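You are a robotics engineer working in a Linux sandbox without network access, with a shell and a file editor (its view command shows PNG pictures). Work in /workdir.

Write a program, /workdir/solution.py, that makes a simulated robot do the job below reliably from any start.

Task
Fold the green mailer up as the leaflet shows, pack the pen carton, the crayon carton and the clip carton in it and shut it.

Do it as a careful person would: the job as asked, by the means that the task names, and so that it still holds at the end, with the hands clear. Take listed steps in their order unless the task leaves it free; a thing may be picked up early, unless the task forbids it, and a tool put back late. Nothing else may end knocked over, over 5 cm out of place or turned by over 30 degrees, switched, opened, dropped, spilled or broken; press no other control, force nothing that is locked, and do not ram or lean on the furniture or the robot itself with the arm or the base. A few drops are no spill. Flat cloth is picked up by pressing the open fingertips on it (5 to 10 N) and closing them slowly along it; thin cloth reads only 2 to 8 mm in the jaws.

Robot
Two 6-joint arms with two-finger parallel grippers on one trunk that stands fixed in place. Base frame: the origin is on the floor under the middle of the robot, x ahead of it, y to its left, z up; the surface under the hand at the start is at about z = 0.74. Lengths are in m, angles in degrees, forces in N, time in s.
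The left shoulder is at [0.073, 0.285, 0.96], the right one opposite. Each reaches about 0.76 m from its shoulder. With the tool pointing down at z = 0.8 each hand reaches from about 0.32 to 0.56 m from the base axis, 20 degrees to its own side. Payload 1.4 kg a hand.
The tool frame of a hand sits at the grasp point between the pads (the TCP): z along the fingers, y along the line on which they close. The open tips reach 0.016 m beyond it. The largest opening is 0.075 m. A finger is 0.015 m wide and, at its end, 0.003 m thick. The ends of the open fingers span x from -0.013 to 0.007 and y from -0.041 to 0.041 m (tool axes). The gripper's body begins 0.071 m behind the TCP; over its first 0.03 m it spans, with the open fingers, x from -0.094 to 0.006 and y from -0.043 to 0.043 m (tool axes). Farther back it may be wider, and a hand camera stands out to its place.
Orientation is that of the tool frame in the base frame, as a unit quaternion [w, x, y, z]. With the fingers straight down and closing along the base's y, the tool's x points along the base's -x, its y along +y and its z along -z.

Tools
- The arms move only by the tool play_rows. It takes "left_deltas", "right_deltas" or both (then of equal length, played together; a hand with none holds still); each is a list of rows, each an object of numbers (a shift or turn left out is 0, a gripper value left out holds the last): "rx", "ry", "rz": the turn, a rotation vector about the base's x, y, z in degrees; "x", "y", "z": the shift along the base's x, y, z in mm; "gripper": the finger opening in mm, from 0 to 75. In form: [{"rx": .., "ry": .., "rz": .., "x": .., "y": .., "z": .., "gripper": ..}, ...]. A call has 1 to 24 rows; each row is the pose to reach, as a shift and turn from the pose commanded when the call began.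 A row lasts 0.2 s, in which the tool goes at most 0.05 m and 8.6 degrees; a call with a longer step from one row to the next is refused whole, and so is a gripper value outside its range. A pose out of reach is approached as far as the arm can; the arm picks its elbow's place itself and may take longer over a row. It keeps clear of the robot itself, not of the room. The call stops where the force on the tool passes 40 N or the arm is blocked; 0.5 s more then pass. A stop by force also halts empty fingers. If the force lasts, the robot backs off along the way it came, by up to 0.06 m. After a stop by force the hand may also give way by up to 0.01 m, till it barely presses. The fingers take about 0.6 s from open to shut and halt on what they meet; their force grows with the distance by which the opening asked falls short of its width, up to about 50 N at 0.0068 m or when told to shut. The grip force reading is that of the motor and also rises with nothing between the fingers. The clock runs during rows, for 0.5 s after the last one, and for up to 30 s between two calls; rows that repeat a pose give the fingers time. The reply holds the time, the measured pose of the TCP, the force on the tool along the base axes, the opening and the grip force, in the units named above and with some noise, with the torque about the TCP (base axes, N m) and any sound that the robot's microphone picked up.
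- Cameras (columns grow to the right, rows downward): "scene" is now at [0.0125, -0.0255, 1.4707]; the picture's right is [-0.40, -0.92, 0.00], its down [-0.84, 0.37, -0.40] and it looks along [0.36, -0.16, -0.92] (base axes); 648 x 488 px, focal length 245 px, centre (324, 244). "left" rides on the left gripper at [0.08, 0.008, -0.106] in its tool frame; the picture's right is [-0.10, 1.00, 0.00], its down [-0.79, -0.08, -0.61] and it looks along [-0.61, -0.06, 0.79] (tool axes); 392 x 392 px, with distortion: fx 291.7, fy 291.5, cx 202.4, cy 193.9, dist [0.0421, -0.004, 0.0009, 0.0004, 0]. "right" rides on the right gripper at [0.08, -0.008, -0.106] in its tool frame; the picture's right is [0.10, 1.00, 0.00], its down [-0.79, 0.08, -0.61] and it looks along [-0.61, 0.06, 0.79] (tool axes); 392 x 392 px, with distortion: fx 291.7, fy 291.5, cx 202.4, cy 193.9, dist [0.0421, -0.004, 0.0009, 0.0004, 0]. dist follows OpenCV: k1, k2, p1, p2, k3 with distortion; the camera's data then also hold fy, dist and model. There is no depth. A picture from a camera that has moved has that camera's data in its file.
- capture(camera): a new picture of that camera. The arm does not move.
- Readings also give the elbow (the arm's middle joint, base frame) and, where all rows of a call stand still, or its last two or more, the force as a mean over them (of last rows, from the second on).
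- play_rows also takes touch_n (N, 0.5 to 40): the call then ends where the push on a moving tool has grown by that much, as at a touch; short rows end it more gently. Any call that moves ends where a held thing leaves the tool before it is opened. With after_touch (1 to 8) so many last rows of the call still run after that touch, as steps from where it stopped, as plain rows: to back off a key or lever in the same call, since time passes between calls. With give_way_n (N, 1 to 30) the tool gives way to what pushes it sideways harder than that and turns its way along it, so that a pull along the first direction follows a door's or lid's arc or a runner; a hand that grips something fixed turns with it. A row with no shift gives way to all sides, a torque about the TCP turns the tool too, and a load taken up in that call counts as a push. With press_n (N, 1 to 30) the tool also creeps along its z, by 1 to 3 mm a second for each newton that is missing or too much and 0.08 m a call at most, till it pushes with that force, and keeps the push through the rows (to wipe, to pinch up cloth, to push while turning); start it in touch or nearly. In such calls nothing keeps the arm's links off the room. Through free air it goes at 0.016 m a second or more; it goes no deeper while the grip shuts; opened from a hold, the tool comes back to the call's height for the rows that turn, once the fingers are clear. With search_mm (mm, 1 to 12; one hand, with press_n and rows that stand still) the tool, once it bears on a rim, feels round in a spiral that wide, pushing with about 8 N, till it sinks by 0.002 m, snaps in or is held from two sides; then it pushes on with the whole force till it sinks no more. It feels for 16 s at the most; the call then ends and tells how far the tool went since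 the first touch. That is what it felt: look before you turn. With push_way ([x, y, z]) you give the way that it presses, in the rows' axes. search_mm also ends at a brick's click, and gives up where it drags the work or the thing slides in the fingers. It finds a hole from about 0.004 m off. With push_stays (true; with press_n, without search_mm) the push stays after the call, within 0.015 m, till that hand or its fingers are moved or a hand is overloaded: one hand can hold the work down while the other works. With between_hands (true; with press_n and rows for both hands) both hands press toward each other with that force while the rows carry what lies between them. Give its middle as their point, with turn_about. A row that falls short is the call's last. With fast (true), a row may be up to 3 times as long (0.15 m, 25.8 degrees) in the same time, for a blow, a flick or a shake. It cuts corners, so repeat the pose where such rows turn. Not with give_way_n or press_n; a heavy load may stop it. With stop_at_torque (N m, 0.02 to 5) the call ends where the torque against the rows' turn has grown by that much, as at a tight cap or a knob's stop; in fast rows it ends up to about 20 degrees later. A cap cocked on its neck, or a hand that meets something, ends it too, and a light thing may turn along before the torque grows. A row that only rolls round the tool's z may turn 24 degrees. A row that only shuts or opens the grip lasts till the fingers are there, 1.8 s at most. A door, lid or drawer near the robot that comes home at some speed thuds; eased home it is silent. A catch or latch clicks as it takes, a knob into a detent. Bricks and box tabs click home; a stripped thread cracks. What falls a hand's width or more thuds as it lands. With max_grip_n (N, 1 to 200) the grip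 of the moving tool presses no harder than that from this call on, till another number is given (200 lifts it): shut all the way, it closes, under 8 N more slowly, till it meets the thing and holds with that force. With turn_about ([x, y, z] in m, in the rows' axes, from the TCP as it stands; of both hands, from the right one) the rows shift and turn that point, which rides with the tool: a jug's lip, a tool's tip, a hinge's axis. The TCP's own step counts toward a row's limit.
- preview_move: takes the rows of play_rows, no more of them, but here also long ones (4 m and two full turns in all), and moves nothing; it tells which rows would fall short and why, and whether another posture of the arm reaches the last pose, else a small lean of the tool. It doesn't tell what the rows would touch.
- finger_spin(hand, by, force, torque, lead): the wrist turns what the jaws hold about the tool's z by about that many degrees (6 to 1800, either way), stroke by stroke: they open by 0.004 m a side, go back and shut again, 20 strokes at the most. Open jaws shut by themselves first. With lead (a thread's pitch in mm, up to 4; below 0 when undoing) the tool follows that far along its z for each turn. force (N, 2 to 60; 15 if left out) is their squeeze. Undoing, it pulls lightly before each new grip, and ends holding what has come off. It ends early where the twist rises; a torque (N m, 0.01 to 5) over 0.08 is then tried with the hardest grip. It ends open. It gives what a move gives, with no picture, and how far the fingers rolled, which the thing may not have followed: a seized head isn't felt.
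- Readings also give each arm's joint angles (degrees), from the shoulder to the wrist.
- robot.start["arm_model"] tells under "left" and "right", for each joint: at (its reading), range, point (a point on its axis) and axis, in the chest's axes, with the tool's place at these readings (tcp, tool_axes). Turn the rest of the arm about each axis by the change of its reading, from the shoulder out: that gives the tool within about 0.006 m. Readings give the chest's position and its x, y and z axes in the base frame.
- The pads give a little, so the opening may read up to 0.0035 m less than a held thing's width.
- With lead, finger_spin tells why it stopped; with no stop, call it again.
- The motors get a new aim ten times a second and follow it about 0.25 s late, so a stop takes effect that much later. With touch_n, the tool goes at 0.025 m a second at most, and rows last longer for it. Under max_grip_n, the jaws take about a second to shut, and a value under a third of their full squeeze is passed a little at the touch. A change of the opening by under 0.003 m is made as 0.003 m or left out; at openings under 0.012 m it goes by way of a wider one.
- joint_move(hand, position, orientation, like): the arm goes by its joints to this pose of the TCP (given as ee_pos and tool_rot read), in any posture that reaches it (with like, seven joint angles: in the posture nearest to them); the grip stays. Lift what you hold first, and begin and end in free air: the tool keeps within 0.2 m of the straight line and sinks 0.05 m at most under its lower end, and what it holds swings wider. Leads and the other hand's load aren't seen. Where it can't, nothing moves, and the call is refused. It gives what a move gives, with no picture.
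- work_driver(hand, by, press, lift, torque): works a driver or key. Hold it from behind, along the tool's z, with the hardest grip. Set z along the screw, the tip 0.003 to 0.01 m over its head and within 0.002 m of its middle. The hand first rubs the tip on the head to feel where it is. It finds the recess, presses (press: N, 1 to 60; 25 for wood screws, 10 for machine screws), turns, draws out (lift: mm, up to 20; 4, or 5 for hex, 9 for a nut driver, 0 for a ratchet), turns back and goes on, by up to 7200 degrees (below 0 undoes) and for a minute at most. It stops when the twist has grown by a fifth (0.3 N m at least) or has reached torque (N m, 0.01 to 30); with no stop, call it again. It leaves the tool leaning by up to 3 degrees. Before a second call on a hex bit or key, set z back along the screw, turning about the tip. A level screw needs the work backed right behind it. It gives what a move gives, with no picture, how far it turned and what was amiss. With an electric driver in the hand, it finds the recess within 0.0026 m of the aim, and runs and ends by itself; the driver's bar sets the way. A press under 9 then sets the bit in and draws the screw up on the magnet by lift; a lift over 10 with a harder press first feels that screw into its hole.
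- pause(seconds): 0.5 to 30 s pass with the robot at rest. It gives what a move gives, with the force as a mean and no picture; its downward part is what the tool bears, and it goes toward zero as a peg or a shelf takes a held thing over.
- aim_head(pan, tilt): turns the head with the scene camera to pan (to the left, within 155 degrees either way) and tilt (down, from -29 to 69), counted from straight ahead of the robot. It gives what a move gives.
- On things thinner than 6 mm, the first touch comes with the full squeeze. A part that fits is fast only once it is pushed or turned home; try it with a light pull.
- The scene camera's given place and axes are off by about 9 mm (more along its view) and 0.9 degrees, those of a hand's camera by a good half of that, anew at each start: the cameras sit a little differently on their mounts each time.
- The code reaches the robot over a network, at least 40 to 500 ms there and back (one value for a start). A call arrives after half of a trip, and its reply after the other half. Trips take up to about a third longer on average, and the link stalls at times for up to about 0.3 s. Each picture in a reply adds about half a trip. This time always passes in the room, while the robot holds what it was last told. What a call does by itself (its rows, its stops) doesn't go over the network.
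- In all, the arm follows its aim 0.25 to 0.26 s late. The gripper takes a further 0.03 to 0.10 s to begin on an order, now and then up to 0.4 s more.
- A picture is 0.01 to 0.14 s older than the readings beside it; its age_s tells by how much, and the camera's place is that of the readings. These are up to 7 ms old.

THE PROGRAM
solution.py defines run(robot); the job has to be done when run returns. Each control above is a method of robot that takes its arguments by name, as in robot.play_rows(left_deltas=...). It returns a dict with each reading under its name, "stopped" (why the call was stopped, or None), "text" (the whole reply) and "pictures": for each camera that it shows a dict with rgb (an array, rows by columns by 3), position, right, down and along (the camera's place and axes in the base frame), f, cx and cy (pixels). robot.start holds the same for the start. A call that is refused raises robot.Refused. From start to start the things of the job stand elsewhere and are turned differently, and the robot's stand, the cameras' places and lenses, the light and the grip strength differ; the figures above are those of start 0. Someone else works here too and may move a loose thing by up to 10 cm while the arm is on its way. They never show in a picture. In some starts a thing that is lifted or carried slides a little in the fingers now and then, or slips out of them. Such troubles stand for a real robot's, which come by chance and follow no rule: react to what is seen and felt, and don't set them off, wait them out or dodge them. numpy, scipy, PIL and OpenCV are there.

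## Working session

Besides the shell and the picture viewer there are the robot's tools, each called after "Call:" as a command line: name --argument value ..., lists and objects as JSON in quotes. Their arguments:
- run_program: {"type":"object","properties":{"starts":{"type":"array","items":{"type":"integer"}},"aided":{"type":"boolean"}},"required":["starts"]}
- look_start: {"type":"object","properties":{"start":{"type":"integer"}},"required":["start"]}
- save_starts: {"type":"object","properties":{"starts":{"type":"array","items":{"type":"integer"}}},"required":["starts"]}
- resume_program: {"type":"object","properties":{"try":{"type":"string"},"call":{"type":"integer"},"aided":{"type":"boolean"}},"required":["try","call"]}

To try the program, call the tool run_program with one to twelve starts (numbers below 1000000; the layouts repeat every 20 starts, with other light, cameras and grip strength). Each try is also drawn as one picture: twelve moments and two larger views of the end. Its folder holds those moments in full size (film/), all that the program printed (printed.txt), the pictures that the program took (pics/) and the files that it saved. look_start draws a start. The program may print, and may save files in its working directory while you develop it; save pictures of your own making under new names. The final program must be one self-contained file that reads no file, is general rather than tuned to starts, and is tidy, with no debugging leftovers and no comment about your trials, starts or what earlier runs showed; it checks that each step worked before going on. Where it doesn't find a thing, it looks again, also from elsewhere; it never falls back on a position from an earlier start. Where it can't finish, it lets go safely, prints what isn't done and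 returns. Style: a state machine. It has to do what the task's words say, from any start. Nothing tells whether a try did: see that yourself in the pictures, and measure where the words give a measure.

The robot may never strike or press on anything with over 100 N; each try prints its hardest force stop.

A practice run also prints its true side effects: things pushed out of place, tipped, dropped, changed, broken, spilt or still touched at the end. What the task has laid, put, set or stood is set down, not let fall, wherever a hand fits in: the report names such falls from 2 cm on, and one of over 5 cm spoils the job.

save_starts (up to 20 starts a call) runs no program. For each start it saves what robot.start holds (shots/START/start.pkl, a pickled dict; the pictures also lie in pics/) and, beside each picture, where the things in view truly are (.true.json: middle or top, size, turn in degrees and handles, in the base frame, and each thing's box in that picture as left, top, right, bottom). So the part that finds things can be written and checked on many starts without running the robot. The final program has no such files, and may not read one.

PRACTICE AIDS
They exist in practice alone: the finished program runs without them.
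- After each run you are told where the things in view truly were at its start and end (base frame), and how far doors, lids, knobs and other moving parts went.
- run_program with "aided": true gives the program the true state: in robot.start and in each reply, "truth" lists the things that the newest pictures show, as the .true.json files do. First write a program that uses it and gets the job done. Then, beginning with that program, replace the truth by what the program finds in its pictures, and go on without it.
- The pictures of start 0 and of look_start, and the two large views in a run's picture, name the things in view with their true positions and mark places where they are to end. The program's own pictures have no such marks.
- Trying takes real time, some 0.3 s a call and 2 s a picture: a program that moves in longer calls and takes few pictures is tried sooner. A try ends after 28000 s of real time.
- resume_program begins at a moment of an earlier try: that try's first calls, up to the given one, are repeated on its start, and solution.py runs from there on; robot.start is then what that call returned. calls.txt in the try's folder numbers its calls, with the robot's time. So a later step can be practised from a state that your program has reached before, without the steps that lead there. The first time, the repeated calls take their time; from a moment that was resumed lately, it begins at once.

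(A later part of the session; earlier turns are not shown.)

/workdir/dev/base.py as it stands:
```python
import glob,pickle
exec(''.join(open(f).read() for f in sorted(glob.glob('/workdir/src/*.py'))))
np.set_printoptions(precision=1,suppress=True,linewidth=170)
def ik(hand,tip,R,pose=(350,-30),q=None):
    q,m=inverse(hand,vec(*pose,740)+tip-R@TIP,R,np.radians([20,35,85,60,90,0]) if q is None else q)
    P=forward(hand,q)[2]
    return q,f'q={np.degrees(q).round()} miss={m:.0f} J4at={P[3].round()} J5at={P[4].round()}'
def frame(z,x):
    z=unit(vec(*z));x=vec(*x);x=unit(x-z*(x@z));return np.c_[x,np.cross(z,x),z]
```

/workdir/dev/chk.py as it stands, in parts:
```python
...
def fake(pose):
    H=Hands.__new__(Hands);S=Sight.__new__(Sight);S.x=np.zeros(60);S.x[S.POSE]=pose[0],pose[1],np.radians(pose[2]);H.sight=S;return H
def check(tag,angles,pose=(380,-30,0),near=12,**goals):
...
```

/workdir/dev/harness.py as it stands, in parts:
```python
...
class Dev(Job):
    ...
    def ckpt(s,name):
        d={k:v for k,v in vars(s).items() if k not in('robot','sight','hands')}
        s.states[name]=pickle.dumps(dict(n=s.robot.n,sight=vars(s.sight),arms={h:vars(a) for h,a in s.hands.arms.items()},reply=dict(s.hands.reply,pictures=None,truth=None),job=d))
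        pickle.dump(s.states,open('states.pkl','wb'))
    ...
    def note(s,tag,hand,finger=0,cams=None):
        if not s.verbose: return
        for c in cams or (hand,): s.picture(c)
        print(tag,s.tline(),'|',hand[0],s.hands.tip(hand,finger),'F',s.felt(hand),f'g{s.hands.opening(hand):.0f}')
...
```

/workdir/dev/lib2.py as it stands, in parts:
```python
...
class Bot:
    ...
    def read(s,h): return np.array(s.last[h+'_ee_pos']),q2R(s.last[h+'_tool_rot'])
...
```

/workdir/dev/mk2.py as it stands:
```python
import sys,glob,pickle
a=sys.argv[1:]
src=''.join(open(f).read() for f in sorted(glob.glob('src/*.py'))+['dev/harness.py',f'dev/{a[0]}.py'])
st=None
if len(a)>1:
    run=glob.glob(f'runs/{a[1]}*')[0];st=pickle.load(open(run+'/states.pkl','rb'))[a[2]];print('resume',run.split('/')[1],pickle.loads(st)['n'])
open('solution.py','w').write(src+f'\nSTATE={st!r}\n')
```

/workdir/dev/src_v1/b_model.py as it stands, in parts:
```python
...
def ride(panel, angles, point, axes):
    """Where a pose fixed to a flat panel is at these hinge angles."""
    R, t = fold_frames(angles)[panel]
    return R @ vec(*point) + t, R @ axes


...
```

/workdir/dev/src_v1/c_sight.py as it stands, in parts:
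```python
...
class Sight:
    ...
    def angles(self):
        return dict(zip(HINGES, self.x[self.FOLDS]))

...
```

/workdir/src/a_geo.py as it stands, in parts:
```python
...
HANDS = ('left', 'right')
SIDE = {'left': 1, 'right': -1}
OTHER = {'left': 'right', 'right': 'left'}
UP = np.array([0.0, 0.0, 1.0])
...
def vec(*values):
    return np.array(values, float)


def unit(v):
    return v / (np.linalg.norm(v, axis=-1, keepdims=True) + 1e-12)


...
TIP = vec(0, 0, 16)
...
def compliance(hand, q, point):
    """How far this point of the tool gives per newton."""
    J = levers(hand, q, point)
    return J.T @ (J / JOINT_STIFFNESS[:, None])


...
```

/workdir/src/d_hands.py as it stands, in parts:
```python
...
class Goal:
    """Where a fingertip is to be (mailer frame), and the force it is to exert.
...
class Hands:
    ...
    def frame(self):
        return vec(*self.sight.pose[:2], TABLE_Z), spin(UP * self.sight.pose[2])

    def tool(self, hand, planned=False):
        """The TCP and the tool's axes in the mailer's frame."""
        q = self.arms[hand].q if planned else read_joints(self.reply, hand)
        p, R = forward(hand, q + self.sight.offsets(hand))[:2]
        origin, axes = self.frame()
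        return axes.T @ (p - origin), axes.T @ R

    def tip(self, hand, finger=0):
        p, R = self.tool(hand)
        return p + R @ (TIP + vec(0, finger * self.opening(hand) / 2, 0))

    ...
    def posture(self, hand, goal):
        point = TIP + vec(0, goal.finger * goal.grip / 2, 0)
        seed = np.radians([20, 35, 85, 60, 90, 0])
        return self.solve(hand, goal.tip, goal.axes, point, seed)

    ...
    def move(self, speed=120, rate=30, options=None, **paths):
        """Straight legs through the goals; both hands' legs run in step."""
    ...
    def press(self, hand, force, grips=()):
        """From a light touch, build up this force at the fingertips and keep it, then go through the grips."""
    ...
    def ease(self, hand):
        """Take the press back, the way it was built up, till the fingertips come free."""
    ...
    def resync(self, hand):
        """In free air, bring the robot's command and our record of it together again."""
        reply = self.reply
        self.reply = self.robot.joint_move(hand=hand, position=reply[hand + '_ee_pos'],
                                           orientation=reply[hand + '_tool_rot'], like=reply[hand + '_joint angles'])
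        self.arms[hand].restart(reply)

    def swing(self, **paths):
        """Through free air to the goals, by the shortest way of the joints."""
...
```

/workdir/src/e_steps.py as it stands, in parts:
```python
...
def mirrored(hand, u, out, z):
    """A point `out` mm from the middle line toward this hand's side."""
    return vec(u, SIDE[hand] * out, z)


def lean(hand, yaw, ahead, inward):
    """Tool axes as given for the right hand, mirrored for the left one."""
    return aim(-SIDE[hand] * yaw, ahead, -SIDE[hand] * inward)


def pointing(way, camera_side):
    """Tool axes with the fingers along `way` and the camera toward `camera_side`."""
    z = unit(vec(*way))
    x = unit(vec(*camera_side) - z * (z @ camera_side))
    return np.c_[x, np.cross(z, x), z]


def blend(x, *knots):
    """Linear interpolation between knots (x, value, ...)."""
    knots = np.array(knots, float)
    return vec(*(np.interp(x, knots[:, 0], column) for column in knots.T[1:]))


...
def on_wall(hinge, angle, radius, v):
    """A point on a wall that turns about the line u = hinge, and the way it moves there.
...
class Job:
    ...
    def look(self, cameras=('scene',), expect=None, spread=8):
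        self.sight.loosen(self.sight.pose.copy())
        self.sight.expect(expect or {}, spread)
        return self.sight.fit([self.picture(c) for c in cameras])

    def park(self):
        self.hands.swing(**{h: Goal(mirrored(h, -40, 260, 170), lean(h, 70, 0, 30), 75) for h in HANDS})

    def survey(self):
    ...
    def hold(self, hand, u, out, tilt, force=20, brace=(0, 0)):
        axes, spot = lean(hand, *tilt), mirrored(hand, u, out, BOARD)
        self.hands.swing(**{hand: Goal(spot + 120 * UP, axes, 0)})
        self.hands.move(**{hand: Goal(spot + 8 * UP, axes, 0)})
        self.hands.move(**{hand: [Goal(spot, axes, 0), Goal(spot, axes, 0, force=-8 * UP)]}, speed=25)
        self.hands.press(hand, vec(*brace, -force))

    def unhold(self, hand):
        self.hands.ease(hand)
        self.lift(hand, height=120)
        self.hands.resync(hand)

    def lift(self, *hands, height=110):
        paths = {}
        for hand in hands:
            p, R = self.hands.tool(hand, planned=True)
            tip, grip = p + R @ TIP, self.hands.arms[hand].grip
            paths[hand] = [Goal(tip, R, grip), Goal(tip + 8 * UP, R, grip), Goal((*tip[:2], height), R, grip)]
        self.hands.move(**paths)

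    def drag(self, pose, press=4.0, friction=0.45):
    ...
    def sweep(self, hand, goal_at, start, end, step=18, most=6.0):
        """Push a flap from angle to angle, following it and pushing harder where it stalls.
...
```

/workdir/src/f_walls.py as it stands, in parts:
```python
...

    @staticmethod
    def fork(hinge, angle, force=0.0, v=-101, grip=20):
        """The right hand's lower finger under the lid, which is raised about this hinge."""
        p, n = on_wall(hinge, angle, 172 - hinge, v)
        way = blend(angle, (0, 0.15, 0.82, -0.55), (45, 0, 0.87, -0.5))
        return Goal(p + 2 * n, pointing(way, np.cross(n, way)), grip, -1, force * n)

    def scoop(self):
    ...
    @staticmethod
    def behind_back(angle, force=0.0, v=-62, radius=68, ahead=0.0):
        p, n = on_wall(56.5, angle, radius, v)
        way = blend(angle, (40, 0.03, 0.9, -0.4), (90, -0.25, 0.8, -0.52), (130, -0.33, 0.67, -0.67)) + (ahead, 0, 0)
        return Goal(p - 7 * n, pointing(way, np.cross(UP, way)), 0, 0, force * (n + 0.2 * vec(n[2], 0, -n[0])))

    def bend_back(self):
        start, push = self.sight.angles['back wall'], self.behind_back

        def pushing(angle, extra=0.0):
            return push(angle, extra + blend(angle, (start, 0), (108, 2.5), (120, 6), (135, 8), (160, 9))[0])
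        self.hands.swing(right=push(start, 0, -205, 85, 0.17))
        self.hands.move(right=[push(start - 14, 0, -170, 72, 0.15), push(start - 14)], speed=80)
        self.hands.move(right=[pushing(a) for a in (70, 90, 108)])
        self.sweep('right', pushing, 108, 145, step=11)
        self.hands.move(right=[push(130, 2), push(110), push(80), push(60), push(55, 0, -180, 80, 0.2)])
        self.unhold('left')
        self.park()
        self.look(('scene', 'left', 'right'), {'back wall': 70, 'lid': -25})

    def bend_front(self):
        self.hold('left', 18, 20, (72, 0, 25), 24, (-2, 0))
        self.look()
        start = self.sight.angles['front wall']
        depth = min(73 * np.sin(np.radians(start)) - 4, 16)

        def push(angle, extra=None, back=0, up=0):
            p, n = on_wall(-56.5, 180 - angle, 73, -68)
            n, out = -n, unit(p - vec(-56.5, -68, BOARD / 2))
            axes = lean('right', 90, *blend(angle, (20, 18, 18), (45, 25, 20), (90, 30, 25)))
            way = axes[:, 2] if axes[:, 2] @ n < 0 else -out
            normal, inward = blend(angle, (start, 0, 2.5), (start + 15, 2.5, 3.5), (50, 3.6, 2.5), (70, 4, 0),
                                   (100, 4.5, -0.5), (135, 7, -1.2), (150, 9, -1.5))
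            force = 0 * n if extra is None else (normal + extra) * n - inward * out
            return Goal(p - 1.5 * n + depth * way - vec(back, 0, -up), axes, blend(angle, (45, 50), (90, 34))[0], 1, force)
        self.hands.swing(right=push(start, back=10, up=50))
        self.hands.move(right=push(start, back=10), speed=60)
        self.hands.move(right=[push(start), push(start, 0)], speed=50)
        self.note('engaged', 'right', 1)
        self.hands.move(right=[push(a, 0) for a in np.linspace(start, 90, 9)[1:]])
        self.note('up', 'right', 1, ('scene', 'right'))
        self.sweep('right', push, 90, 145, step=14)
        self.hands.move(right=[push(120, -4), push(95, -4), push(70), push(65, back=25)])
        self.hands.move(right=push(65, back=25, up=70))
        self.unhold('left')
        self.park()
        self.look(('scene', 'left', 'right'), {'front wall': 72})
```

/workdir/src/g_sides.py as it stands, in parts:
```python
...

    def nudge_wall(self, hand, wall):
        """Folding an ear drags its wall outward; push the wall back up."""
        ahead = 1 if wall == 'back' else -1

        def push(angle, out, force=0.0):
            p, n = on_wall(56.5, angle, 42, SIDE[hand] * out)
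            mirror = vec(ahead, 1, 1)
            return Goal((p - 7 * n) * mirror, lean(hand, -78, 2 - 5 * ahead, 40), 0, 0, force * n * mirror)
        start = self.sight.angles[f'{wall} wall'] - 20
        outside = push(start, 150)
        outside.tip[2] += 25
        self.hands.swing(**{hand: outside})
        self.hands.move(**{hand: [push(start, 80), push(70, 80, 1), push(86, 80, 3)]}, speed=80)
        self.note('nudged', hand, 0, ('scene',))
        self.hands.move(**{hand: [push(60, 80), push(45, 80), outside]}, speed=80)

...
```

```bash
cd /workdir
python - <<'E'
s=open('src/f_walls.py').read()
a=s.index("    def bend_back(self):");b=s.index("    def bend_front(self):")
s=s[:a]+'''    def flatten(self, leaning, upright):
        """The right hand has a wall far over: let go of the base and press the wall to its stop."""
        self.hands.move(right=leaning, speed=60)
        self.unhold('left')
        self.hands.swing(left=self.aside('left'))
        self.hands.move(right=upright, speed=60)
        self.note('steep', 'right', upright.finger, ('scene',))
        self.hands.press('right', -25 * UP)
        self.note('flat', 'right', upright.finger, ('scene',))
        self.hands.ease('right')
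        self.hands.resync('right')
        self.note('eased', 'right', upright.finger, ('scene',))

    def bend_back(self):
        start, push = self.sight.angles['back wall'], self.behind_back

        def pushing(angle, extra=0.0):
            return push(angle, extra + blend(angle, (start, 0), (108, 2.5), (120, 6), (135, 8), (160, 9))[0])

        def steep(angle, down):
            p, n = on_wall(56.5, angle, 64, -58)
            way = vec(-0.05, 0.4, -0.9)
            return Goal(p - 4 * n, pointing(way, np.cross(UP, way)), 0, 0, down * vec(-0.2, 0, -1))
        self.hands.swing(right=push(start, 0, -205, 85, 0.17))
        self.hands.move(right=[push(start - 14, 0, -170, 72, 0.15), push(start - 14)], speed=80)
        self.hands.move(right=[pushing(a) for a in (70, 90, 108)])
        self.sweep('right', pushing, 108, 140, step=11)
        leaning = push(141)
        leaning.force = vec(-3.5, 0, -10)
        self.flatten(leaning, steep(142, 11))
        self.hands.move(right=[steep(140, 4), push(125), push(100), push(72), push(60, 0, -180, 80, 0.2)])
        self.park()
        self.look(('scene', 'left', 'right'), {'back wall': 84, 'lid': -15, 'left back ear': -27, 'right back ear': -27})

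'''+s[b:]
a=s.index("        self.sweep('right', push, 90, 145, step=14)")
s=s[:a]+'''        self.sweep('right', push, 90, 143, step=14)

        def on_top(angle, ahead, down):
            p, n = on_wall(-56.5, 180 - angle, 60, -58)
            return Goal(p + 2 * n, lean('right', 90, ahead, 20), 34, 1, down * vec(0.2, 0, -1))
        self.flatten(on_top(141, 28, 10), on_top(142, 10, 11))
        self.hands.move(right=[on_top(140, 10, 4), on_top(115, 18, 0), push(85), push(72, back=20)])
        self.hands.move(right=push(72, back=20, up=70))
        self.park()
        self.look(('scene', 'left', 'right'), {'front wall': 84, 'left front ear': -27, 'right front ear': -27})
'''
open('src/f_walls.py','w').write(s)
s=open('src/e_steps.py').read()
s=s.replace('''    def park(self):
        self.hands.swing(**{h: Goal(mirrored(h, -40, 260, 170), lean(h, 70, 0, 30), 75) for h in HANDS})
''','''    @staticmethod
    def aside(hand):
        return Goal(mirrored(hand, -40, 260, 170), lean(hand, 70, 0, 30), 75)

    def park(self):
        self.hands.swing(**{h: self.aside(h) for h in HANDS})
''')
open('src/e_steps.py','w').write(s)
E
cat dev/z1.py dev/z2.py dev/z7.py
cat > dev/c3.py <<'E'
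exec(open('dev/chk.py').read())
for ang,e in ((142,-12),(158,-62)):
  A={'front wall':21,'back wall':ang,'lid':-14,'right lid wing':20,'left back ear':e,'right back ear':e}
  p, n = on_wall(56.5, ang, 64, -58);way = vec(-0.05, 0.4, -0.9)
  check('b',A,(359,-32,5),right=Goal(p - 4 * n, pointing(way, np.cross(UP, way)), 0, 0, 11 * vec(-0.2, 0, -1)))
  A={'front wall':ang,'back wall':84,'lid':-14,'right lid wing':20,'left front ear':e,'right front ear':e}
  p, n = on_wall(-56.5, 180 - ang, 60, -58)
  check('f',A,(383,-33,5),right=Goal(p + 2 * n, lean('right', 90, 10, 20), 34, 1, 11 * vec(0.2, 0, -1)))
A['front wall']=141;p, n = on_wall(-56.5, 180 - 141, 60, -58)
check('f',A,(383,-33,5),right=Goal(p + 2 * n, lean('right', 90, 28, 20), 34, 1, 11 * vec(0.2, 0, -1)),left=Goal((18,20,3),lean('left',72,0,25),0,0,(-2,0,-24)))
def on_ear(hand,wall,angle,yaw,tilt,radius=34,clear=4,grip=55):
    ear, ahead = f'{hand} {wall} ear', 1 if wall == 'back' else -1
    p, R = ride(ear, {f'{wall} wall': 84, ear: angle},mirrored(hand, ahead * 95, 100 + radius, -clear), np.eye(3))
    ax=lean(hand,yaw,0,tilt)
    return Goal(p,ax,grip,-int(np.sign(ax[0,1]*ahead)))
for hand in HANDS:
 for wall in ('front','back'):
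  ahead=1 if wall=='back' else -1
  for ang,cl,r in ((-27,24,34),(20,4,34),(90,4,34),(125,4,34),(175,0,0)):
    A={'front wall':84,'back wall':84,'lid':-14,'right lid wing':20,f'{hand} {wall} ear':ang}
    g=on_ear(hand,wall,ang,-82,48,r,cl)
    if not r: g=Goal(mirrored(hand,ahead*56,82,38),g.axes,6)
    check(f'{hand} {wall} {ang}',A,(385,-35,0),near=6,**{hand:g,OTHER[hand]:Goal(mirrored(OTHER[hand],0,45,3),lean(OTHER[hand],80,5,25),0,0,(0,0,-20))})
E
python dev/c3.py
```

```text
def job(j):
    j.drag((355,-35,0));j.park();j.look();j.ckpt('drag')
    j.free_wing();j.ckpt('wing')
    j.scoop();j.unhold('left');j.ckpt('under')
    j.crease_front();j.ckpt('creased')
    j.lift_back();j.ckpt('lifted')
    j.bend_back();j.ckpt('back')
def job(j):
    j.bend_back();j.ckpt('back')
    j.drag((385,-35,0));j.park();j.look();j.ckpt('dragged')
    j.bend_front();j.ckpt('front')
def job(j):
    H=j.hands
    for h in ('left','right'):
        o=OTHER[h]
        j.hold(o,0,45,(80,5,25),20,(0,2*SIDE[h]));j.look()
        for w in ('front','back'):
            j.verbose=False;j.fold_ear(h,w);j.verbose=True;j.look(('scene',h),{f'{h} {w} ear':72})
        if h=='left': j.unhold(o);j.park()
    j.ckpt('ears')
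    j.free_side('right');j.look(('scene','right'),{'right wall top':4,'right inner wall':27});j.ckpt('freed')
    j.roll_side('right');j.unhold('left');j.ckpt('astride')
    j.look(('scene',),{'right outer wall':90,'right wall top':16,'right inner wall':95})
    j.draw_walls('left');j.ckpt('drawn')
b: [r cam>tf:11 f+1>bw:12 f+1>lid:9 f-1>bw:9 f-1>lid:7 tip+1>bw:0 tip+1>lid:2 tip-1>bw:0 tip-1>lid:2]
f: [r f+1>fw:12 tip+1>fw:0]
b: [r f-1>bw:11 f-1>lid:11 tip+1>bw:0 tip+1>lid:2 tip-1>bw:0 tip-1>lid:2]
f: [r tip+1>fw:0]
f: [r tip+1>fw:0] [l body>bw:5 body>lid:0 f-1>fw:0] gap 8/6 (corner-corner)
left front -27: [l bodyz18 f-1>lfe:1] [r] gap 154/143 (tip-corner)
left front 20: [l bodyz22 f-1>lfe:0 tip-1>lfe:0] [r] gap 151/141 (tip-corner)
left front 90: [l bodyz25 tip-1>lfe:0] [r] gap 120/112 (tip-corner)
left front 125: [l J6lim12 bodyz25 tip-1>lfe:0] [r] gap 108/93 (tip-corner)
left front 175: [l J6lim10 bodyz23 f+1>fw:1 f+1>lfe:0 f-1>lfe:5 tip+1>fw:0 tip+1>lfe:0 tip-1>fw:5 tip-1>lfe:3] [r] gap 103/88 (tip-corner)
left back -27: [l bodyz23 f+1>lbe:2] [r] gap 145/145 (tip-corner)
left back 20: [l bodyz28 f+1>lbe:0 tip+1>lbe:0] [r] gap 146/146 (tip-corner)
left back 90: [l bodyz31 tip+1>lbe:0] [r] gap 121/120 (tip-corner)
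left back 125: [l bodyz30 body>llw:0 tip+1>lbe:1] [r] gap 105/101 (tip-corner)
left back 175: [l bodyz23 body>llw:1 f+1>bw:5 f+1>lbe:5 f-1>bw:0 f-1>lbe:0 f-1>llw:6 tip+1>bw:3 tip+1>lbe:3 tip-1>bw:0 tip-1>lbe:0] [r] gap 102/102 (tip-tip)
right front -27: [r robot33 bodyz18 f+1>rfe:1] [l] gap 139/128 (corner-tip)
right front 20: [r bodyz22 f+1>rfe:0 tip+1>rfe:0] [l] gap 135/135 (corner-tip)
right front 90: [r bodyz25 tip+1>rfe:0] [l] gap 111/111 (corner-tip)
right front 125: [r bodyz25 tip+1>rfe:0] [l] gap 97/97 (corner-tip)
right front 175: [r bodyz23 f+1>rfe:5 f-1>fw:1 f-1>rfe:0 tip+1>fw:5 tip+1>rfe:3 tip-1>fw:0 tip-1>rfe:0] [l] gap 95/94 (corner-tip)
right back -27: [r bodyz23 f-1>rbe:2] [l] gap 158/158 (corner-tip)
right back 20: [r bodyz28 f-1>rbe:0 tip-1>rbe:0] [l] gap 148/148 (corner-tip)
right back 90: [r bodyz31 tip-1>rbe:0] [l] gap 117/117 (corner-tip)
right back 125: [r bodyz30 tip-1>rbe:1] [l] gap 103/103 (corner-tip)
right back 175: [r bodyz23 f+1>bw:0 f+1>rbe:0 f+1>rlw:6 f-1>bw:5 f-1>rbe:5 tip+1>bw:0 tip+1>rbe:0 tip-1>bw:3 tip-1>rbe:3] [l] gap 106/106 (tip-tip)
```

```bash
cd /workdir; python - <<'E'
s=open('src/f_walls.py').read()
s=s.replace("self.hold('left', 18, 20, (72, 0, 25), 24, (-2, 0))","self.hold('left', 22, 30, (72, 6, 25), 24, (-2, 0))")
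s=s.replace("on_wall(-56.5, 180 - angle, 60, -58)","on_wall(-56.5, 180 - angle, 60, -64)")
open('src/f_walls.py','w').write(s)
s=open('src/g_sides.py').read()
a=s.index("    def on_ear(");b=s.index("    def nudge_wall(")
s=s[:a]+'''    @staticmethod
    def on_ear(hand, wall, angle, extra=None, radius=34, clear=3):
        """From the side, one finger against an ear's outer face and the other beyond its wall."""
        ear, ahead = f'{hand} {wall} ear', 1 if wall == 'back' else -1
        p, R = ride(ear, {f'{wall} wall': 86, ear: angle}, mirrored(hand, ahead * 94, 100 + radius, -clear), np.eye(3))
        force = 0 if extra is None else extra + 1 + angle / 80
        p[2] = 40
        return Goal(p, lean(hand, -82, 0, 53), 55, SIDE[hand] * ahead, force * R[:, 2])

    def fold_ear(self, hand, wall):
        """Push an ear round the corner and pinch it flat onto its wall."""
        def push(angle, extra):
            return self.on_ear(hand, wall, angle, extra)

        def astride(out, grip, inward):
            return Goal(mirrored(hand, ahead * 58, out, 39), outside.axes, grip, -outside.finger,
                        mirrored(hand, 0, -inward, 0))
        ahead, start = 1 if wall == 'back' else -1, self.sight.angles[f'{hand} {wall} ear']
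        outside = self.on_ear(hand, wall, start, radius=75, clear=30)
        outside.tip[2] += 25
        self.hands.swing(**{hand: outside})
        self.hands.move(**{hand: [self.on_ear(hand, wall, start, clear=26)]}, speed=80)
        self.note('behind', hand, outside.finger, ('scene',))
        self.hands.move(**{hand: [push(a, 0) for a in np.linspace(start, 90, 6)[1:]]}, speed=80)
        self.note('in', hand, outside.finger, ('scene',))
        self.sweep(hand, push, 90, 126, step=36)
        self.hands.move(**{hand: [astride(80, 25, 2.5), astride(80, 5, 1), astride(80, 5, 0)]}, speed=30)
        self.note('pinched', hand, -outside.finger, ('scene', hand))
        self.hands.move(**{hand: [astride(84, 30, 0), astride(92, 45, 0), astride(135, 45, 0)]}, speed=50)

'''+s[b:]
open('src/g_sides.py','w').write(s)
E
cat > dev/z13.py <<'E'
def job(j):
    j.bend_back();j.ckpt('back')
    j.drag((385,-35,0));j.park();j.look();j.ckpt('dragged')
    j.bend_front();j.ckpt('front')
E
python - <<'E'
exec(open('/workdir/dev/base.py').read())
for h in HANDS: print(h,lean(h,-82,0,53)[:,1])
E
python dev/mk2.py z13 039 lifted
```

```text
left [-1.   0.1 -0.1]
right [1.  0.1 0.1]
resume 039_start8 95
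```

Call:
resume_program --try "039_start8" --call 95 --aided true

```text
start 8: the program ran to its end; ended at 166 s after 19 calls; force stops 0; side effects: pen mailer right dust is still touched; picture: runs/052_start8/film.png
truly, at the start (base frame, m): green mailer middle [0.373, -0.047, 0.741], turned -86.0 degrees; pen carton middle [0.566, 0.187, 0.748], turned -64.0 degrees; green mailer inside top [0.377, -0.047, 0.743], turned -86.0 degrees; crayon carton middle [0.404, 0.281, 0.748], turned -97.0 degrees; clip carton middle [0.422, -0.38, 0.749], turned -116.0 degrees; green mailer right front ear middle [0.291, -0.179, 0.741], turned to -0.0 degrees (shut 90.0, open 0.0); green mailer front wall middle [0.28, -0.054, 0.741], turned to 0.0 degrees (shut 90.0, open 0.0); green mailer right outer wall middle [0.383, -0.187, 0.741], turned to -0.0 degrees (shut 90.0, open 0.0); green mailer right wall top middle [0.386, -0.226, 0.741], turned to 0.0 degrees (shut 90.0, open 0.0); green mailer right inner wall middle [0.389, -0.265, 0.741], turned to 0.0 degrees (shut 90.0, open 0.0); green mailer right back ear middle [0.473, -0.165, 0.741], turned to 0.0 degrees (shut 90.0, open 0.0); green mailer back wall middle [0.466, -0.04, 0.741], turned to -0.0 degrees (shut 90.0, open 0.0); green mailer left front ear middle [0.272, 0.071, 0.741], turned to -0.0 degrees (shut 90.0, open 0.0); green mailer left outer wall middle [0.363, 0.093, 0.741], turned to -0.0 degrees (shut 90.0, open 0.0); green mailer right lid wing middle [0.565, -0.152, 0.741], turned to 0.0 degrees (shut 90.0, open 0.0); green mailer left back ear middle [0.455, 0.085, 0.741], turned to 0.0 degrees (shut 90.0, open 0.0)
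truly, at the end (base frame, m): green mailer middle [0.323, -0.037, 0.741], turned -102.0 degrees; pen carton middle [0.566, 0.187, 0.748], turned -64.0 degrees; green mailer inside top [0.327, -0.038, 0.743], turned -102.0 degrees; crayon carton middle [0.404, 0.281, 0.748], turned -97.0 degrees; clip carton middle [0.422, -0.38, 0.749], turned -116.0 degrees; green mailer right back ear middle [0.359, -0.173, 0.776], turned to -1.3 degrees (shut 90.0, open 0.0); green mailer lid middle [0.412, -0.056, 0.864], turned to -12.1 degrees (shut 90.0, open 0.0); green mailer back wall middle [0.385, -0.051, 0.778], turned to 79.6 degrees (shut 90.0, open 0.0); green mailer right lid wing middle [0.381, -0.171, 0.866], turned to 14.9 degrees (shut 90.0, open 0.0); green mailer right outer wall middle [0.294, -0.174, 0.741], turned to -0.0 degrees (shut 90.0, open 0.0); green mailer right wall top middle [0.285, -0.213, 0.742], turned to 0.0 degrees (shut 90.0, open 0.0); green mailer tuck flap middle [0.445, -0.064, 0.945], turned to -1.3 degrees (shut 90.0, open 0.0); green mailer front wall middle [0.235, -0.018, 0.755], turned to 21.5 degrees (shut 90.0, open 0.0); green mailer right inner wall middle [0.277, -0.252, 0.742], turned to 0.0 degrees (shut 90.0, open 0.0); green mailer right front ear middle [0.21, -0.141, 0.754], turned to -0.0 degrees (shut 90.0, open 0.0); green mailer left lid wing middle [0.436, 0.06, 0.864], turned to 0.2 degrees (shut 90.0, open 0.0)
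truly, parts that move: green mailer right front ear turns from 90 (shut) to 0 (open) degrees: -0 at the start, -0 to -0 on the way, -0 at the end; green mailer front wall turns from 90 (shut) to 0 (open) degrees: 0 at the start, 0 to 59.5 on the way, 21.5 at the end; green mailer right outer wall turns from 90 (shut) to 0 (open) degrees: -0 at the start, -0 to 1.6 on the way, -0 at the end; green mailer right wall top turns from 90 (shut) to 0 (open) degrees: 0 at the start, 0 to 0 on the way, 0 at the end; green mailer right inner wall turns from 90 (shut) to 0 (open) degrees: 0 at the start, 0 to 0 on the way, 0 at the end; green mailer right back ear turns from 90 (shut) to 0 (open) degrees: 0 at the start, -3.5 to 1.4 on the way, -1.3 at the end; green mailer back wall turns from 90 (shut) to 0 (open) degrees: -0 at the start, -0.3 to 136.6 on the way, 79.6 at the end; green mailer left front ear turns from 90 (shut) to 0 (open) degrees: -0 at the start, -0 to 0.1 on the way, 0.1 at the end
  a122/119+0.0 bw=122 fw=21 lid=-9 rlw=20 tf=-3 @368,-45,3 | r [ 24.7 -63.3  65.8] F [-4.9  0.7 -2.6] g0
  a131/133+-0.8 bw=130 fw=21 lid=-19 rlw=20 tf=-6 @368,-45,3 | r [ 16.2 -63.   59.5] F [-6.5  1.1 -5.4] g0
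  a138/142+-0.8 bw=137 fw=21 lbe=-4 lid=-28 rbe=-4 rlw=20 tf=-6 @368,-45,3 | r [ 10.8 -63.7  52.3] F [-6.4  1.8 -7. ] g0
  !! 114 {'left hand out of reach, approached as far as the arm can': 'row 6 (row 6: the arm would meet the other arm; short by 0.011 m and 0.0 degrees)'}
TROUBLE a move was broken off: row 6 (row 6: the arm would meet the other arm; short by 0.011 m and 0.0 degrees)
```

```bash
cd /workdir; cat > dev/c4.py <<'E'
exec(open('dev/chk.py').read())
A={'front wall':21,'back wall':141,'lid':-30,'right lid wing':20}
R=Job.behind_back(141);R.force=vec(-3.5,0,-10)
ax=lean('left',85,20,22)
for p in ((-25,-55,3),(-25,-55,60),(-25,-55,120),(-30,-40,14),(-35,0,30),(-45,40,70),(-55,80,120)):
    check(str(p),A,(359,-32,5),right=R,left=Goal(p,ax,0))
A={'front wall':141,'back wall':84,'lid':-14,'right lid wing':20};p, n = on_wall(-56.5, 180 - 141, 60, -64)
R=Goal(p + 2 * n, lean('right', 90, 28, 20), 34, 1, 11 * vec(0.2, 0, -1));ax=lean('left',72,6,25)
for p in ((22,30,3),(22,45,14),(18,70,60),(10,100,120)):
    check(str(p),A,(383,-33,5),right=R,left=Goal(p,ax,0))
E
python dev/c4.py
```

```text
(-25, -55, 3): [r f+1>lid:10 f-1>bw:10 f-1>lid:10 tip+1>bw:2 tip+1>lid:1 tip-1>bw:0 tip-1>lid:1] [l body>lid:0 body>rlw:0 body>tf:6 f+1>lid:9 f+1>rlw:12 motor>lid:0 motor>tf:0 root>lid:0 root>tf:8] gap 44/3 (tip-tip)
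(-25, -55, 60): [r f+1>lid:10 f-1>bw:10 f-1>lid:10 tip+1>bw:2 tip+1>lid:1 tip-1>bw:0 tip-1>lid:1] [l body>lid:0 body>tf:0 cam>lid:6 cam>tf:6 f+1>lid:0 f+1>rlw:7 f+1>tf:0 f-1>lid:10 motor>tf:0 root>tf:11 tip+1>lid:10] gap 15/15 (tip-tip)
(-25, -55, 120): [r f+1>lid:10 f-1>bw:10 f-1>lid:10 tip+1>bw:2 tip+1>lid:1 tip-1>bw:0 tip-1>lid:1] [l body>tf:0 cam>tf:8 f+1>lid:0 f+1>tf:0 f-1>lid:0 f-1>tf:0 tip+1>lid:0 tip-1>lid:0] gap 26/18 (J5m-elbow)
(-30, -40, 14): [r f+1>lid:10 f-1>bw:10 f-1>lid:10 tip+1>bw:2 tip+1>lid:1 tip-1>bw:0 tip-1>lid:1] [l body>lid:0 body>rlw:2 body>tf:2 f+1>lid:10 motor>lid:6 motor>tf:0 root>lid:2 root>tf:0] gap 29/-16 (tip-tip)
(-35, 0, 30): [r f+1>lid:10 f-1>bw:10 f-1>lid:10 tip+1>bw:2 tip+1>lid:1 tip-1>bw:0 tip-1>lid:1] [l body>lid:0 body>tf:0 f+1>lid:9 f+1>tf:10 motor>tf:0 root>lid:6 root>tf:1] gap 20/20 (tip-tip)
(-45, 40, 70): [r f+1>lid:10 f-1>bw:10 f-1>lid:10 tip+1>bw:2 tip+1>lid:1 tip-1>bw:0 tip-1>lid:1] [l body>lid:5 body>tf:0 f+1>lid:7 f+1>tf:4 motor>tf:0 root>tf:1] gap 50/50 (tip-tip)
(-55, 80, 120): [r f+1>lid:10 f-1>bw:10 f-1>lid:10 tip+1>bw:2 tip+1>lid:1 tip-1>bw:0 tip-1>lid:1] [l body>tf:9 f+1>tf:0] gap 107/107 (tip-tip)
(22, 30, 3): [r tip+1>fw:0] [l body>bw:11 body>lid:0 f-1>fw:0] gap 15/-5 (corner-corner)
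(22, 45, 14): [r tip+1>fw:0] [l body>lid:2 f-1>fw:2] gap 17/-8 (corner-corner)
(18, 70, 60): [r tip+1>fw:0] [l] gap 3/3 (corner-corner)
(10, 100, 120): [r tip+1>fw:0] [l] gap 56/56 (corner-J5m)
```

```bash
cd /workdir; python - <<'E'
s=open('src/e_steps.py').read()
s=s.replace('''    def unhold(self, hand):
        self.hands.ease(hand)
        self.lift(hand, height=120)
        self.hands.resync(hand)
''','''    def unhold(self, hand, *way):
        """Let go of the mailer, leaving straight up or by way of these points."""
        self.hands.ease(hand)
        if way:
            axes = self.hands.tool(hand)[1]
            self.hands.move(**{hand: [Goal(point, axes, 0) for point in way]})
        else:
            self.lift(hand, height=120)
        self.hands.resync(hand)
''')
open('src/e_steps.py','w').write(s)
s=open('src/f_walls.py').read()
s=s.replace("def flatten(self, leaning, upright):","def flatten(self, leaning, upright, *way_out):").replace("""        self.unhold('left')
        self.hands.swing(left=self.aside('left'))""","""        self.unhold('left', *way_out)
        self.hands.swing(left=self.aside('left'))""")
s=s.replace("vec(-3.5, 0, -10)","vec(-2.5, 0, -7)").replace("self.flatten(leaning, steep(142, 11))","self.flatten(leaning, steep(142, 10), (-48, -25, 30), (-55, 40, 70), (-55, 90, 130))")
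s=s.replace("self.flatten(on_top(141, 28, 10), on_top(142, 10, 11))","self.flatten(on_top(141, 30, 28, 7), on_top(142, 10, 15, 10), (24, 75, 28), (15, 120, 80), (10, 130, 130))")
s=s.replace("def on_top(angle, ahead, down):","def on_top(angle, ahead, inward, down):").replace("lean('right', 90, ahead, 20), 34, 1, down","lean('right', 90, ahead, inward), 34, 1, down").replace("180 - angle, 60, -64)","180 - angle, 60, -68)")
s=s.replace("[on_top(140, 10, 4), on_top(115, 18, 0),","[on_top(140, 10, 15, 4), on_top(115, 18, 20, 0),")
open('src/f_walls.py','w').write(s)
E
cat > dev/c4.py <<'E'
exec(open('dev/chk.py').read())
A={'front wall':21,'back wall':141}
R=Job.behind_back(141);R.force=vec(-2.5,0,-7)
ax=lean('left',85,20,22)
for p in ((-25,-55,10),(-36,-40,20),(-48,-25,30),(-52,8,50)):
    check(str(p),A,(359,-32,5),near=1,right=R,left=Goal(p,ax,0))
A={'front wall':141,'back wall':84};p, n = on_wall(-56.5, 180 - 141, 60, -68)
R=Goal(p + 2 * n, lean('right', 90, 30, 28), 34, 1, 7 * vec(0.2, 0, -1));ax=lean('left',72,6,25)
for p in ((22,30,3),(23,52,15),(24,75,28),(20,97,54)):
    check(str(p),A,(383,-33,5),near=1,right=R,left=Goal(p,ax,0))
E
python dev/c4.py;python dev/mk2.py z13 039 lifted
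```

```text
(-25, -55, 10): [r tip-1>bw:0] [l body>lid:0 body>rlw:0 body>tf:0 cam>lid:0 f+1>lid:0 f-1>lid:0 f-1>rlw:0 motor>tf:0] gap 39/9 (tip-tip)
(-36, -40, 20): [r tip-1>bw:0] [l body>lid:0 body>tf:0 cam>lid:0 cam>llw:0 f+1>lid:0 f-1>lid:0 f-1>tf:0 motor>tf:1] gap 26/-5 (tip-tip)
(-48, -25, 30): [r tip-1>bw:0] [l body>lid:0 body>tf:0 cam>llw:0 cam>tf:0 f+1>lid:0 f-1>lid:0 f-1>tf:0 motor>tf:1] gap 23/4 (tip-tip)
(-52, 8, 50): [r tip-1>bw:0] [l body>tf:0 f+1>lid:0 f-1>lid:0 f-1>tf:0 root>tf:0] gap 28/28 (tip-tip)
(22, 30, 3): [r tip+1>fw:0] [l body>lid:0 f-1>fw:0] gap 30/12 (corner-corner)
(23, 52, 15): [r tip+1>fw:0] [l body>lid:0] gap 29/18 (corner-corner)
(24, 75, 28): [r tip+1>fw:0] [l body>lid:0] gap 35/35 (corner-corner)
(20, 97, 54): [r tip+1>fw:0] [l body>lid:0 body>tf:0] gap 48/48 (corner-corner)
resume 039_start8 95
```

```bash
cd /workdir; cat > dev/c4.py <<'E'
exec(open('dev/chk.py').read())
A={'front wall':21,'back wall':141,'lid':-60}
H=fake((359,-32,5));o,Ax=H.frame()
for F in ((-2.5,0,-7),(-2,-1.5,-7),(-1,-2,-7)):
  R=Job.behind_back(141);R.force=vec(*F);q=H.posture('right',R);print(R.tip,R.tip+Ax.T@compliance('right',q,TIP)@Ax@R.force)
  ax=lean('left',85,20,22)
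  for p in ((-25,-55,10),(-26,-30,14),(-28,0,20),(-40,30,50)):
    check(str(p),{},(359,-32,5),near=1,right=R,left=Goal(p,ax,0))
E
python dev/c4.py
```

```text
[  8.1 -62.   49.7] [ -1.  -73.8  23.5]
(-25, -55, 10): [r] [l] gap 39/9 (tip-tip)
(-26, -30, 14): [r] [l] gap 25/-4 (tip-tip)
(-28, 0, 20): [r] [l] gap 25/15 (tip-tip)
(-40, 30, 50): [r] [l] gap 38/38 (tip-tip)
[  8.1 -62.   49.7] [  1.3 -79.1  20.8]
(-25, -55, 10): [r] [l] gap 39/3 (tip-tip)
(-26, -30, 14): [r] [l] gap 25/-4 (tip-tip)
(-28, 0, 20): [r] [l] gap 25/20 (tip-tip)
(-40, 30, 50): [r] [l] gap 38/38 (tip-tip)
[  8.1 -62.   49.7] [  6.8 -80.6  19.3]
(-25, -55, 10): [r] [l] gap 39/2 (tip-tip)
(-26, -30, 14): [r] [l] gap 25/-3 (tip-tip)
(-28, 0, 20): [r] [l] gap 25/22 (tip-tip)
(-40, 30, 50): [r] [l] gap 38/38 (tip-tip)
```

```bash
cd /workdir; cat > dev/c4.py <<'E'
exec(open('dev/chk.py').read())
for F in ((-2.5,0,-7),):
  R=Job.behind_back(141);R.force=vec(*F)
  ax=lean('left',85,20,22)
  for p in ((-45,-55,18),(-72,-55,28),(-75,-25,40),(-75,10,50),(-65,90,130)):
    check(str(p),{},(359,-32,5),near=1,right=R,left=Goal(p,ax,0))
E
python dev/c4.py; sed -i 's/(-48, -25, 30), (-55, 40, 70), (-55, 90, 130)/(-72, -55, 28), (-75, 10, 50), (-65, 90, 130)/' src/f_walls.py; python dev/mk2.py z13 039 lifted
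```

```text
(-45, -55, 18): [r] [l] gap 39/11 (tip-tip)
(-72, -55, 28): [r] [l robot37] gap 52/31 (tip-tip)
(-75, -25, 40): [r] [l robot32] gap 43/31 (tip-tip)
(-75, 10, 50): [r] [l robot29] gap 48/48 (tip-tip)
(-65, 90, 130): [r] [l] gap 123/123 (tip-tip)
resume 039_start8 95
```

Call:
resume_program --try "039_start8" --call 95 --aided true

```text
start 8: the program ran to its end; ended at 259 s after 84 calls; force stops 0; side effects: pen mailer front is still touched; picture: runs/053_start8/film.png
truly, at the start (base frame, m): green mailer middle [0.373, -0.047, 0.741], turned -86.0 degrees; pen carton middle [0.566, 0.187, 0.748], turned -64.0 degrees; green mailer inside top [0.377, -0.047, 0.743], turned -86.0 degrees; crayon carton middle [0.404, 0.281, 0.748], turned -97.0 degrees; clip carton middle [0.422, -0.38, 0.749], turned -116.0 degrees; green mailer right front ear middle [0.291, -0.179, 0.741], turned to -0.0 degrees (shut 90.0, open 0.0); green mailer front wall middle [0.28, -0.054, 0.741], turned to 0.0 degrees (shut 90.0, open 0.0); green mailer right outer wall middle [0.383, -0.187, 0.741], turned to -0.0 degrees (shut 90.0, open 0.0); green mailer right wall top middle [0.386, -0.226, 0.741], turned to 0.0 degrees (shut 90.0, open 0.0); green mailer right inner wall middle [0.389, -0.265, 0.741], turned to 0.0 degrees (shut 90.0, open 0.0); green mailer right back ear middle [0.473, -0.165, 0.741], turned to 0.0 degrees (shut 90.0, open 0.0); green mailer back wall middle [0.466, -0.04, 0.741], turned to -0.0 degrees (shut 90.0, open 0.0); green mailer left front ear middle [0.272, 0.071, 0.741], turned to -0.0 degrees (shut 90.0, open 0.0); green mailer left outer wall middle [0.363, 0.093, 0.741], turned to -0.0 degrees (shut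 90.0, open 0.0); green mailer right lid wing middle [0.565, -0.152, 0.741], turned to 0.0 degrees (shut 90.0, open 0.0); green mailer left back ear middle [0.455, 0.085, 0.741], turned to 0.0 degrees (shut 90.0, open 0.0)
truly, at the end (base frame, m): green mailer middle [0.251, 0.141, 0.749], turned -119.0 degrees; pen carton middle [0.566, 0.187, 0.748], turned -64.0 degrees; green mailer inside top [0.254, 0.139, 0.75], turned -119.0 degrees; crayon carton middle [0.451, 0.381, 0.748], turned -114.0 degrees; clip carton middle [0.422, -0.38, 0.749], turned -116.0 degrees; green mailer left outer wall middle [0.319, 0.264, 0.75], turned to 0.6 degrees (shut 90.0, open 0.0); green mailer left back ear middle [0.391, 0.207, 0.745], turned to 0.0 degrees (shut 90.0, open 0.0); green mailer left wall top middle [0.338, 0.298, 0.75], turned to -0.1 degrees (shut 90.0, open 0.0); green mailer left inner wall middle [0.357, 0.333, 0.75], turned to -0.1 degrees (shut 90.0, open 0.0); green mailer left front ear middle [0.236, 0.292, 0.775], turned to 0.1 degrees (shut 90.0, open 0.0); green mailer left lid wing middle [0.469, 0.157, 0.746], turned to 0.2 degrees (shut 90.0, open 0.0); green mailer back wall middle [0.332, 0.096, 0.745], turned to 12.8 degrees (shut 90.0, open 0.0); green mailer front wall middle [0.175, 0.183, 0.776], turned to 23.5 degrees (shut 90.0, open 0.0); green mailer lid middle [0.412, 0.052, 0.746], turned to -6.7 degrees (shut 90.0, open 0.0); green mailer right lid wing middle [0.354, -0.051, 0.753], turned to 14.6 degrees (shut 90.0, open 0.0); green mailer tuck flap middle [0.488, 0.01, 0.744], turned to 1.0 degrees (shut 90.0, open 0.0)
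truly, parts that move: green mailer right front ear turns from 90 (shut) to 0 (open) degrees: -0 at the start, -0 to 1.2 on the way, 1.1 at the end; green mailer front wall turns from 90 (shut) to 0 (open) degrees: 0 at the start, 0 to 23.7 on the way, 23.5 at the end; green mailer right outer wall turns from 90 (shut) to 0 (open) degrees: -0 at the start, -0.2 to 1.1 on the way, 0.7 at the end; green mailer right wall top turns from 90 (shut) to 0 (open) degrees: 0 at the start, 0 to 0 on the way, -0 at the end; green mailer right inner wall turns from 90 (shut) to 0 (open) degrees: 0 at the start, 0 to 0 on the way, -0 at the end; green mailer right back ear turns from 90 (shut) to 0 (open) degrees: 0 at the start, -3.3 to 1.4 on the way, 0.1 at the end; green mailer back wall turns from 90 (shut) to 0 (open) degrees: -0 at the start, -0 to 136.8 on the way, 12.8 at the end; green mailer left front ear turns from 90 (shut) to 0 (open) degrees: -0 at the start, -0 to 0.1 on the way, 0.1 at the end
  a123/119+0.0 bw=122 fw=21 lid=-9 rlw=20 tf=-3 @368,-45,3 | r [ 24.2 -62.9  65.3] F [-4.6  0.8 -2.8] g0
  a131/134+-0.9 bw=130 fw=21 lid=-19 rlw=20 tf=-6 @368,-46,3 | r [ 15.7 -62.3  58.7] F [-6.6  1.2 -6.1] g0
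  a138/142+-0.7 bw=137 fw=21 lbe=-3 lid=-28 rbe=-3 rlw=20 tf=-6 @368,-46,3 | r [ 12.4 -62.4  50.8] F [-6.6  1.8 -7.6] g0
steep bw=78 lid=-11 rlw=20 @300,-7,-19 | r [-12.9 -77.8  16.1] F [-0.1  0.5 -0.8] g0
flat bw=69 lid=-11 rlw=20 @300,-7,-19 | r [-11.8 -89.9  -2.2] F [ -8.8   5.5 -15.9] g0
eased bw=69 lid=-11 rlw=20 @290,3,-21 | r [-16.3 -79.6   9.7] F [-0.  0.  0.] g0
  look fw=22 rlw=20 @293,6,-19 | est [354.2 -34.5   3.8] 0.07 bw~90 lid~-28 tf~-2
  look bw=15 fw=24 lid=-8 rlw=18 @278,105,-35 tilt8 | est [386.8 -28.   -0.3] 0.01 tf~-2
  look bw=8 rlw=18 @277,105,-35 tilt8 | est [383.8 -28.   -0.6] 0.0 fw~23
engaged bw=8 rlw=18 @277,105,-35 tilt8 | r [-108.4  -60.1   17.5] F [ 1.1  0.3 -1.5] g50
up bw=8 rlw=18 @277,105,-35 tilt8 | r [-33.6 -62.7  77.2] F [ 3.1  1.2 -3.9] g34
  a118/104+0.0 bw=8 fw=24 rlw=18 @277,105,-35 tilt8 | r [-19.2 -63.5  74.8] F [ 3.7  1.3 -4.7] g34
  a138/132+-2.0 bw=8 fw=24 rlw=18 @277,105,-35 tilt8 | r [ -0.5 -66.6  55.2] F [ 3.7  1.2 -4.8] g34
  a149/145+-2.0 bw=8 fw=24 rlw=18 @277,105,-35 tilt8 | r [  1.8 -72.8  38.8] F [ 4.7  1.6 -6.4] g34
steep bw=13 lid=-7 rlw=15 @251,141,-29 tilt8 | r [-18.1 -79.3  22. ] F [-0.2 -0.2 -0. ] g34
flat bw=13 lid=-7 rlw=15 @251,141,-29 tilt8 | r [-39.9 -92.8   0.6] F [-19.4  -9.   48.5] g34
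eased bw=13 lid=-7 rlw=15 @251,141,-29 tilt8 | r [-23.8 -82.7  15.5] F [-0.  -0.1 -0. ] g34
  look bw=13 fw=24 lid=-7 rlw=15 @251,141,-29 tilt8 | est [377.8 -23.9  -3.2] 0.01 rfe~-27
```

```bash
cd /workdir
python - <<'E'
s=open('src/f_walls.py').read()
a=s.index("    def flatten(");b=s.index("    def bend_back(self):")
s=s[:a]+'''    def flatten(self, goal):
        """Press a wall that is far over to its stop, so that it springs back to almost upright."""
        self.hands.move(right=goal, speed=60)
        self.note('steep', 'right', goal.finger, ('scene',))
        self.hands.press('right', 24 * unit(goal.force))
        self.note('flat', 'right', goal.finger, ('scene',))
        self.hands.ease('right')
        self.hands.resync('right')
        self.note('eased', 'right', goal.finger, ('scene',))

'''+s[b:]
a=s.index("        def steep(angle, down):");b=s.index("        self.park()",a)
s=s[:a]+'''        def steep(angle, down):
            p, n = on_wall(56.5, angle, 66, -52)
            way = vec(-0.22, 0.6, -0.77)
            return Goal(p - 5 * n, pointing(way, np.cross(UP, way)), 0, 0, down * vec(-0.25, 0, -1))
        self.hands.swing(right=push(start, 0, -205, 85, 0.17))
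        self.hands.move(right=[push(start - 14, 0, -170, 72, 0.15), push(start - 14)], speed=80)
        self.hands.move(right=[pushing(a) for a in (70, 90, 108)])
        self.sweep('right', pushing, 108, 138, step=11)
        self.flatten(steep(141, 10))
        self.hands.move(right=[steep(140, 4), push(125), push(100), push(72), push(60, 0, -180, 80, 0.2)])
        self.unhold('left')
'''+s[b:]
s=s.replace("def behind_back(angle, force=0.0, v=-62,","def behind_back(angle, force=0.0, v=-58,")
s=s.replace("self.hold('left', 22, 30, (72, 6, 25), 24, (-2, 0))","self.hold('left', 29, 25, (72, 8, 25), 24, (-2, 0))")
a=s.index("        def on_top(");b=s.index("        self.park()",a)
s=s[:a]+'''        def on_top(angle, down):
            p, n = on_wall(-56.5, 180 - angle, 60, -68)
            return Goal(p + 2 * n, lean('right', 90, 24, 25), 34, 1, down * vec(0.2, 0, -1))
        self.flatten(on_top(142, 10))
        self.hands.move(right=[on_top(140, 4), on_top(115, 0), push(85), push(72, back=20)])
        self.hands.move(right=push(72, back=20, up=70))
        self.unhold('left')
'''+s[b:]
open('src/f_walls.py','w').write(s)
E
cat > dev/c4.py <<'E'
exec(open('dev/chk.py').read())
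for ang,e,f in ((141,-10,10),(158,-62,24)):
  A={'front wall':21,'back wall':ang,'lid':-60,'right back ear':e}
  p, n = on_wall(56.5, ang, 66, -52);way = vec(-0.22, 0.6, -0.77)
  R=Goal(p - 5 * n, pointing(way, np.cross(UP, way)), 0, 0, f * vec(-0.25, 0, -1))
  check('b',A,(359,-32,5),near=6,right=R,left=Goal((-25,-55,3),lean('left',85,20,22),0,0,(0,0,-22)))
  A={'front wall':ang,'back wall':84,'lid':-25,'right front ear':e};p, n = on_wall(-56.5, 180 - ang, 60, -68)
  R=Goal(p + 2 * n, lean('right', 90, 24, 25), 34, 1, f * vec(0.2, 0, -1));ax=lean('left',72,8,25)
  check('f',A,(383,-33,5),near=6,right=R,left=Goal((29,25,3),ax,0,0,(-2,0,-24)))
E
python dev/c4.py; python dev/mk2.py z13 039 lifted
```

```text
b: [r body>lid:0 body>rlw:3 body>tf:6 f+1>lid:0 f+1>rlw:2 f-1>lid:2 tip+1>bw:0 tip+1>lid:0 tip-1>bw:0 tip-1>lid:1] [l robot33] gap 46/9 (tip-tip)
f: [r tip+1>fw:0] [l f-1>fw:2] gap 20/-1 (corner-corner)
b: [r f+1>lid:4 f-1>lid:6 tip+1>bw:1 tip+1>lid:0 tip-1>bw:0 tip-1>lid:1] [l robot33 body>lid:0 body>rlw:0 body>tf:3] gap 34/24 (corner-l5)
f: [r tip+1>fw:0] [l f-1>fw:0] gap 15/15 (corner-f2)
resume 039_start8 95
```

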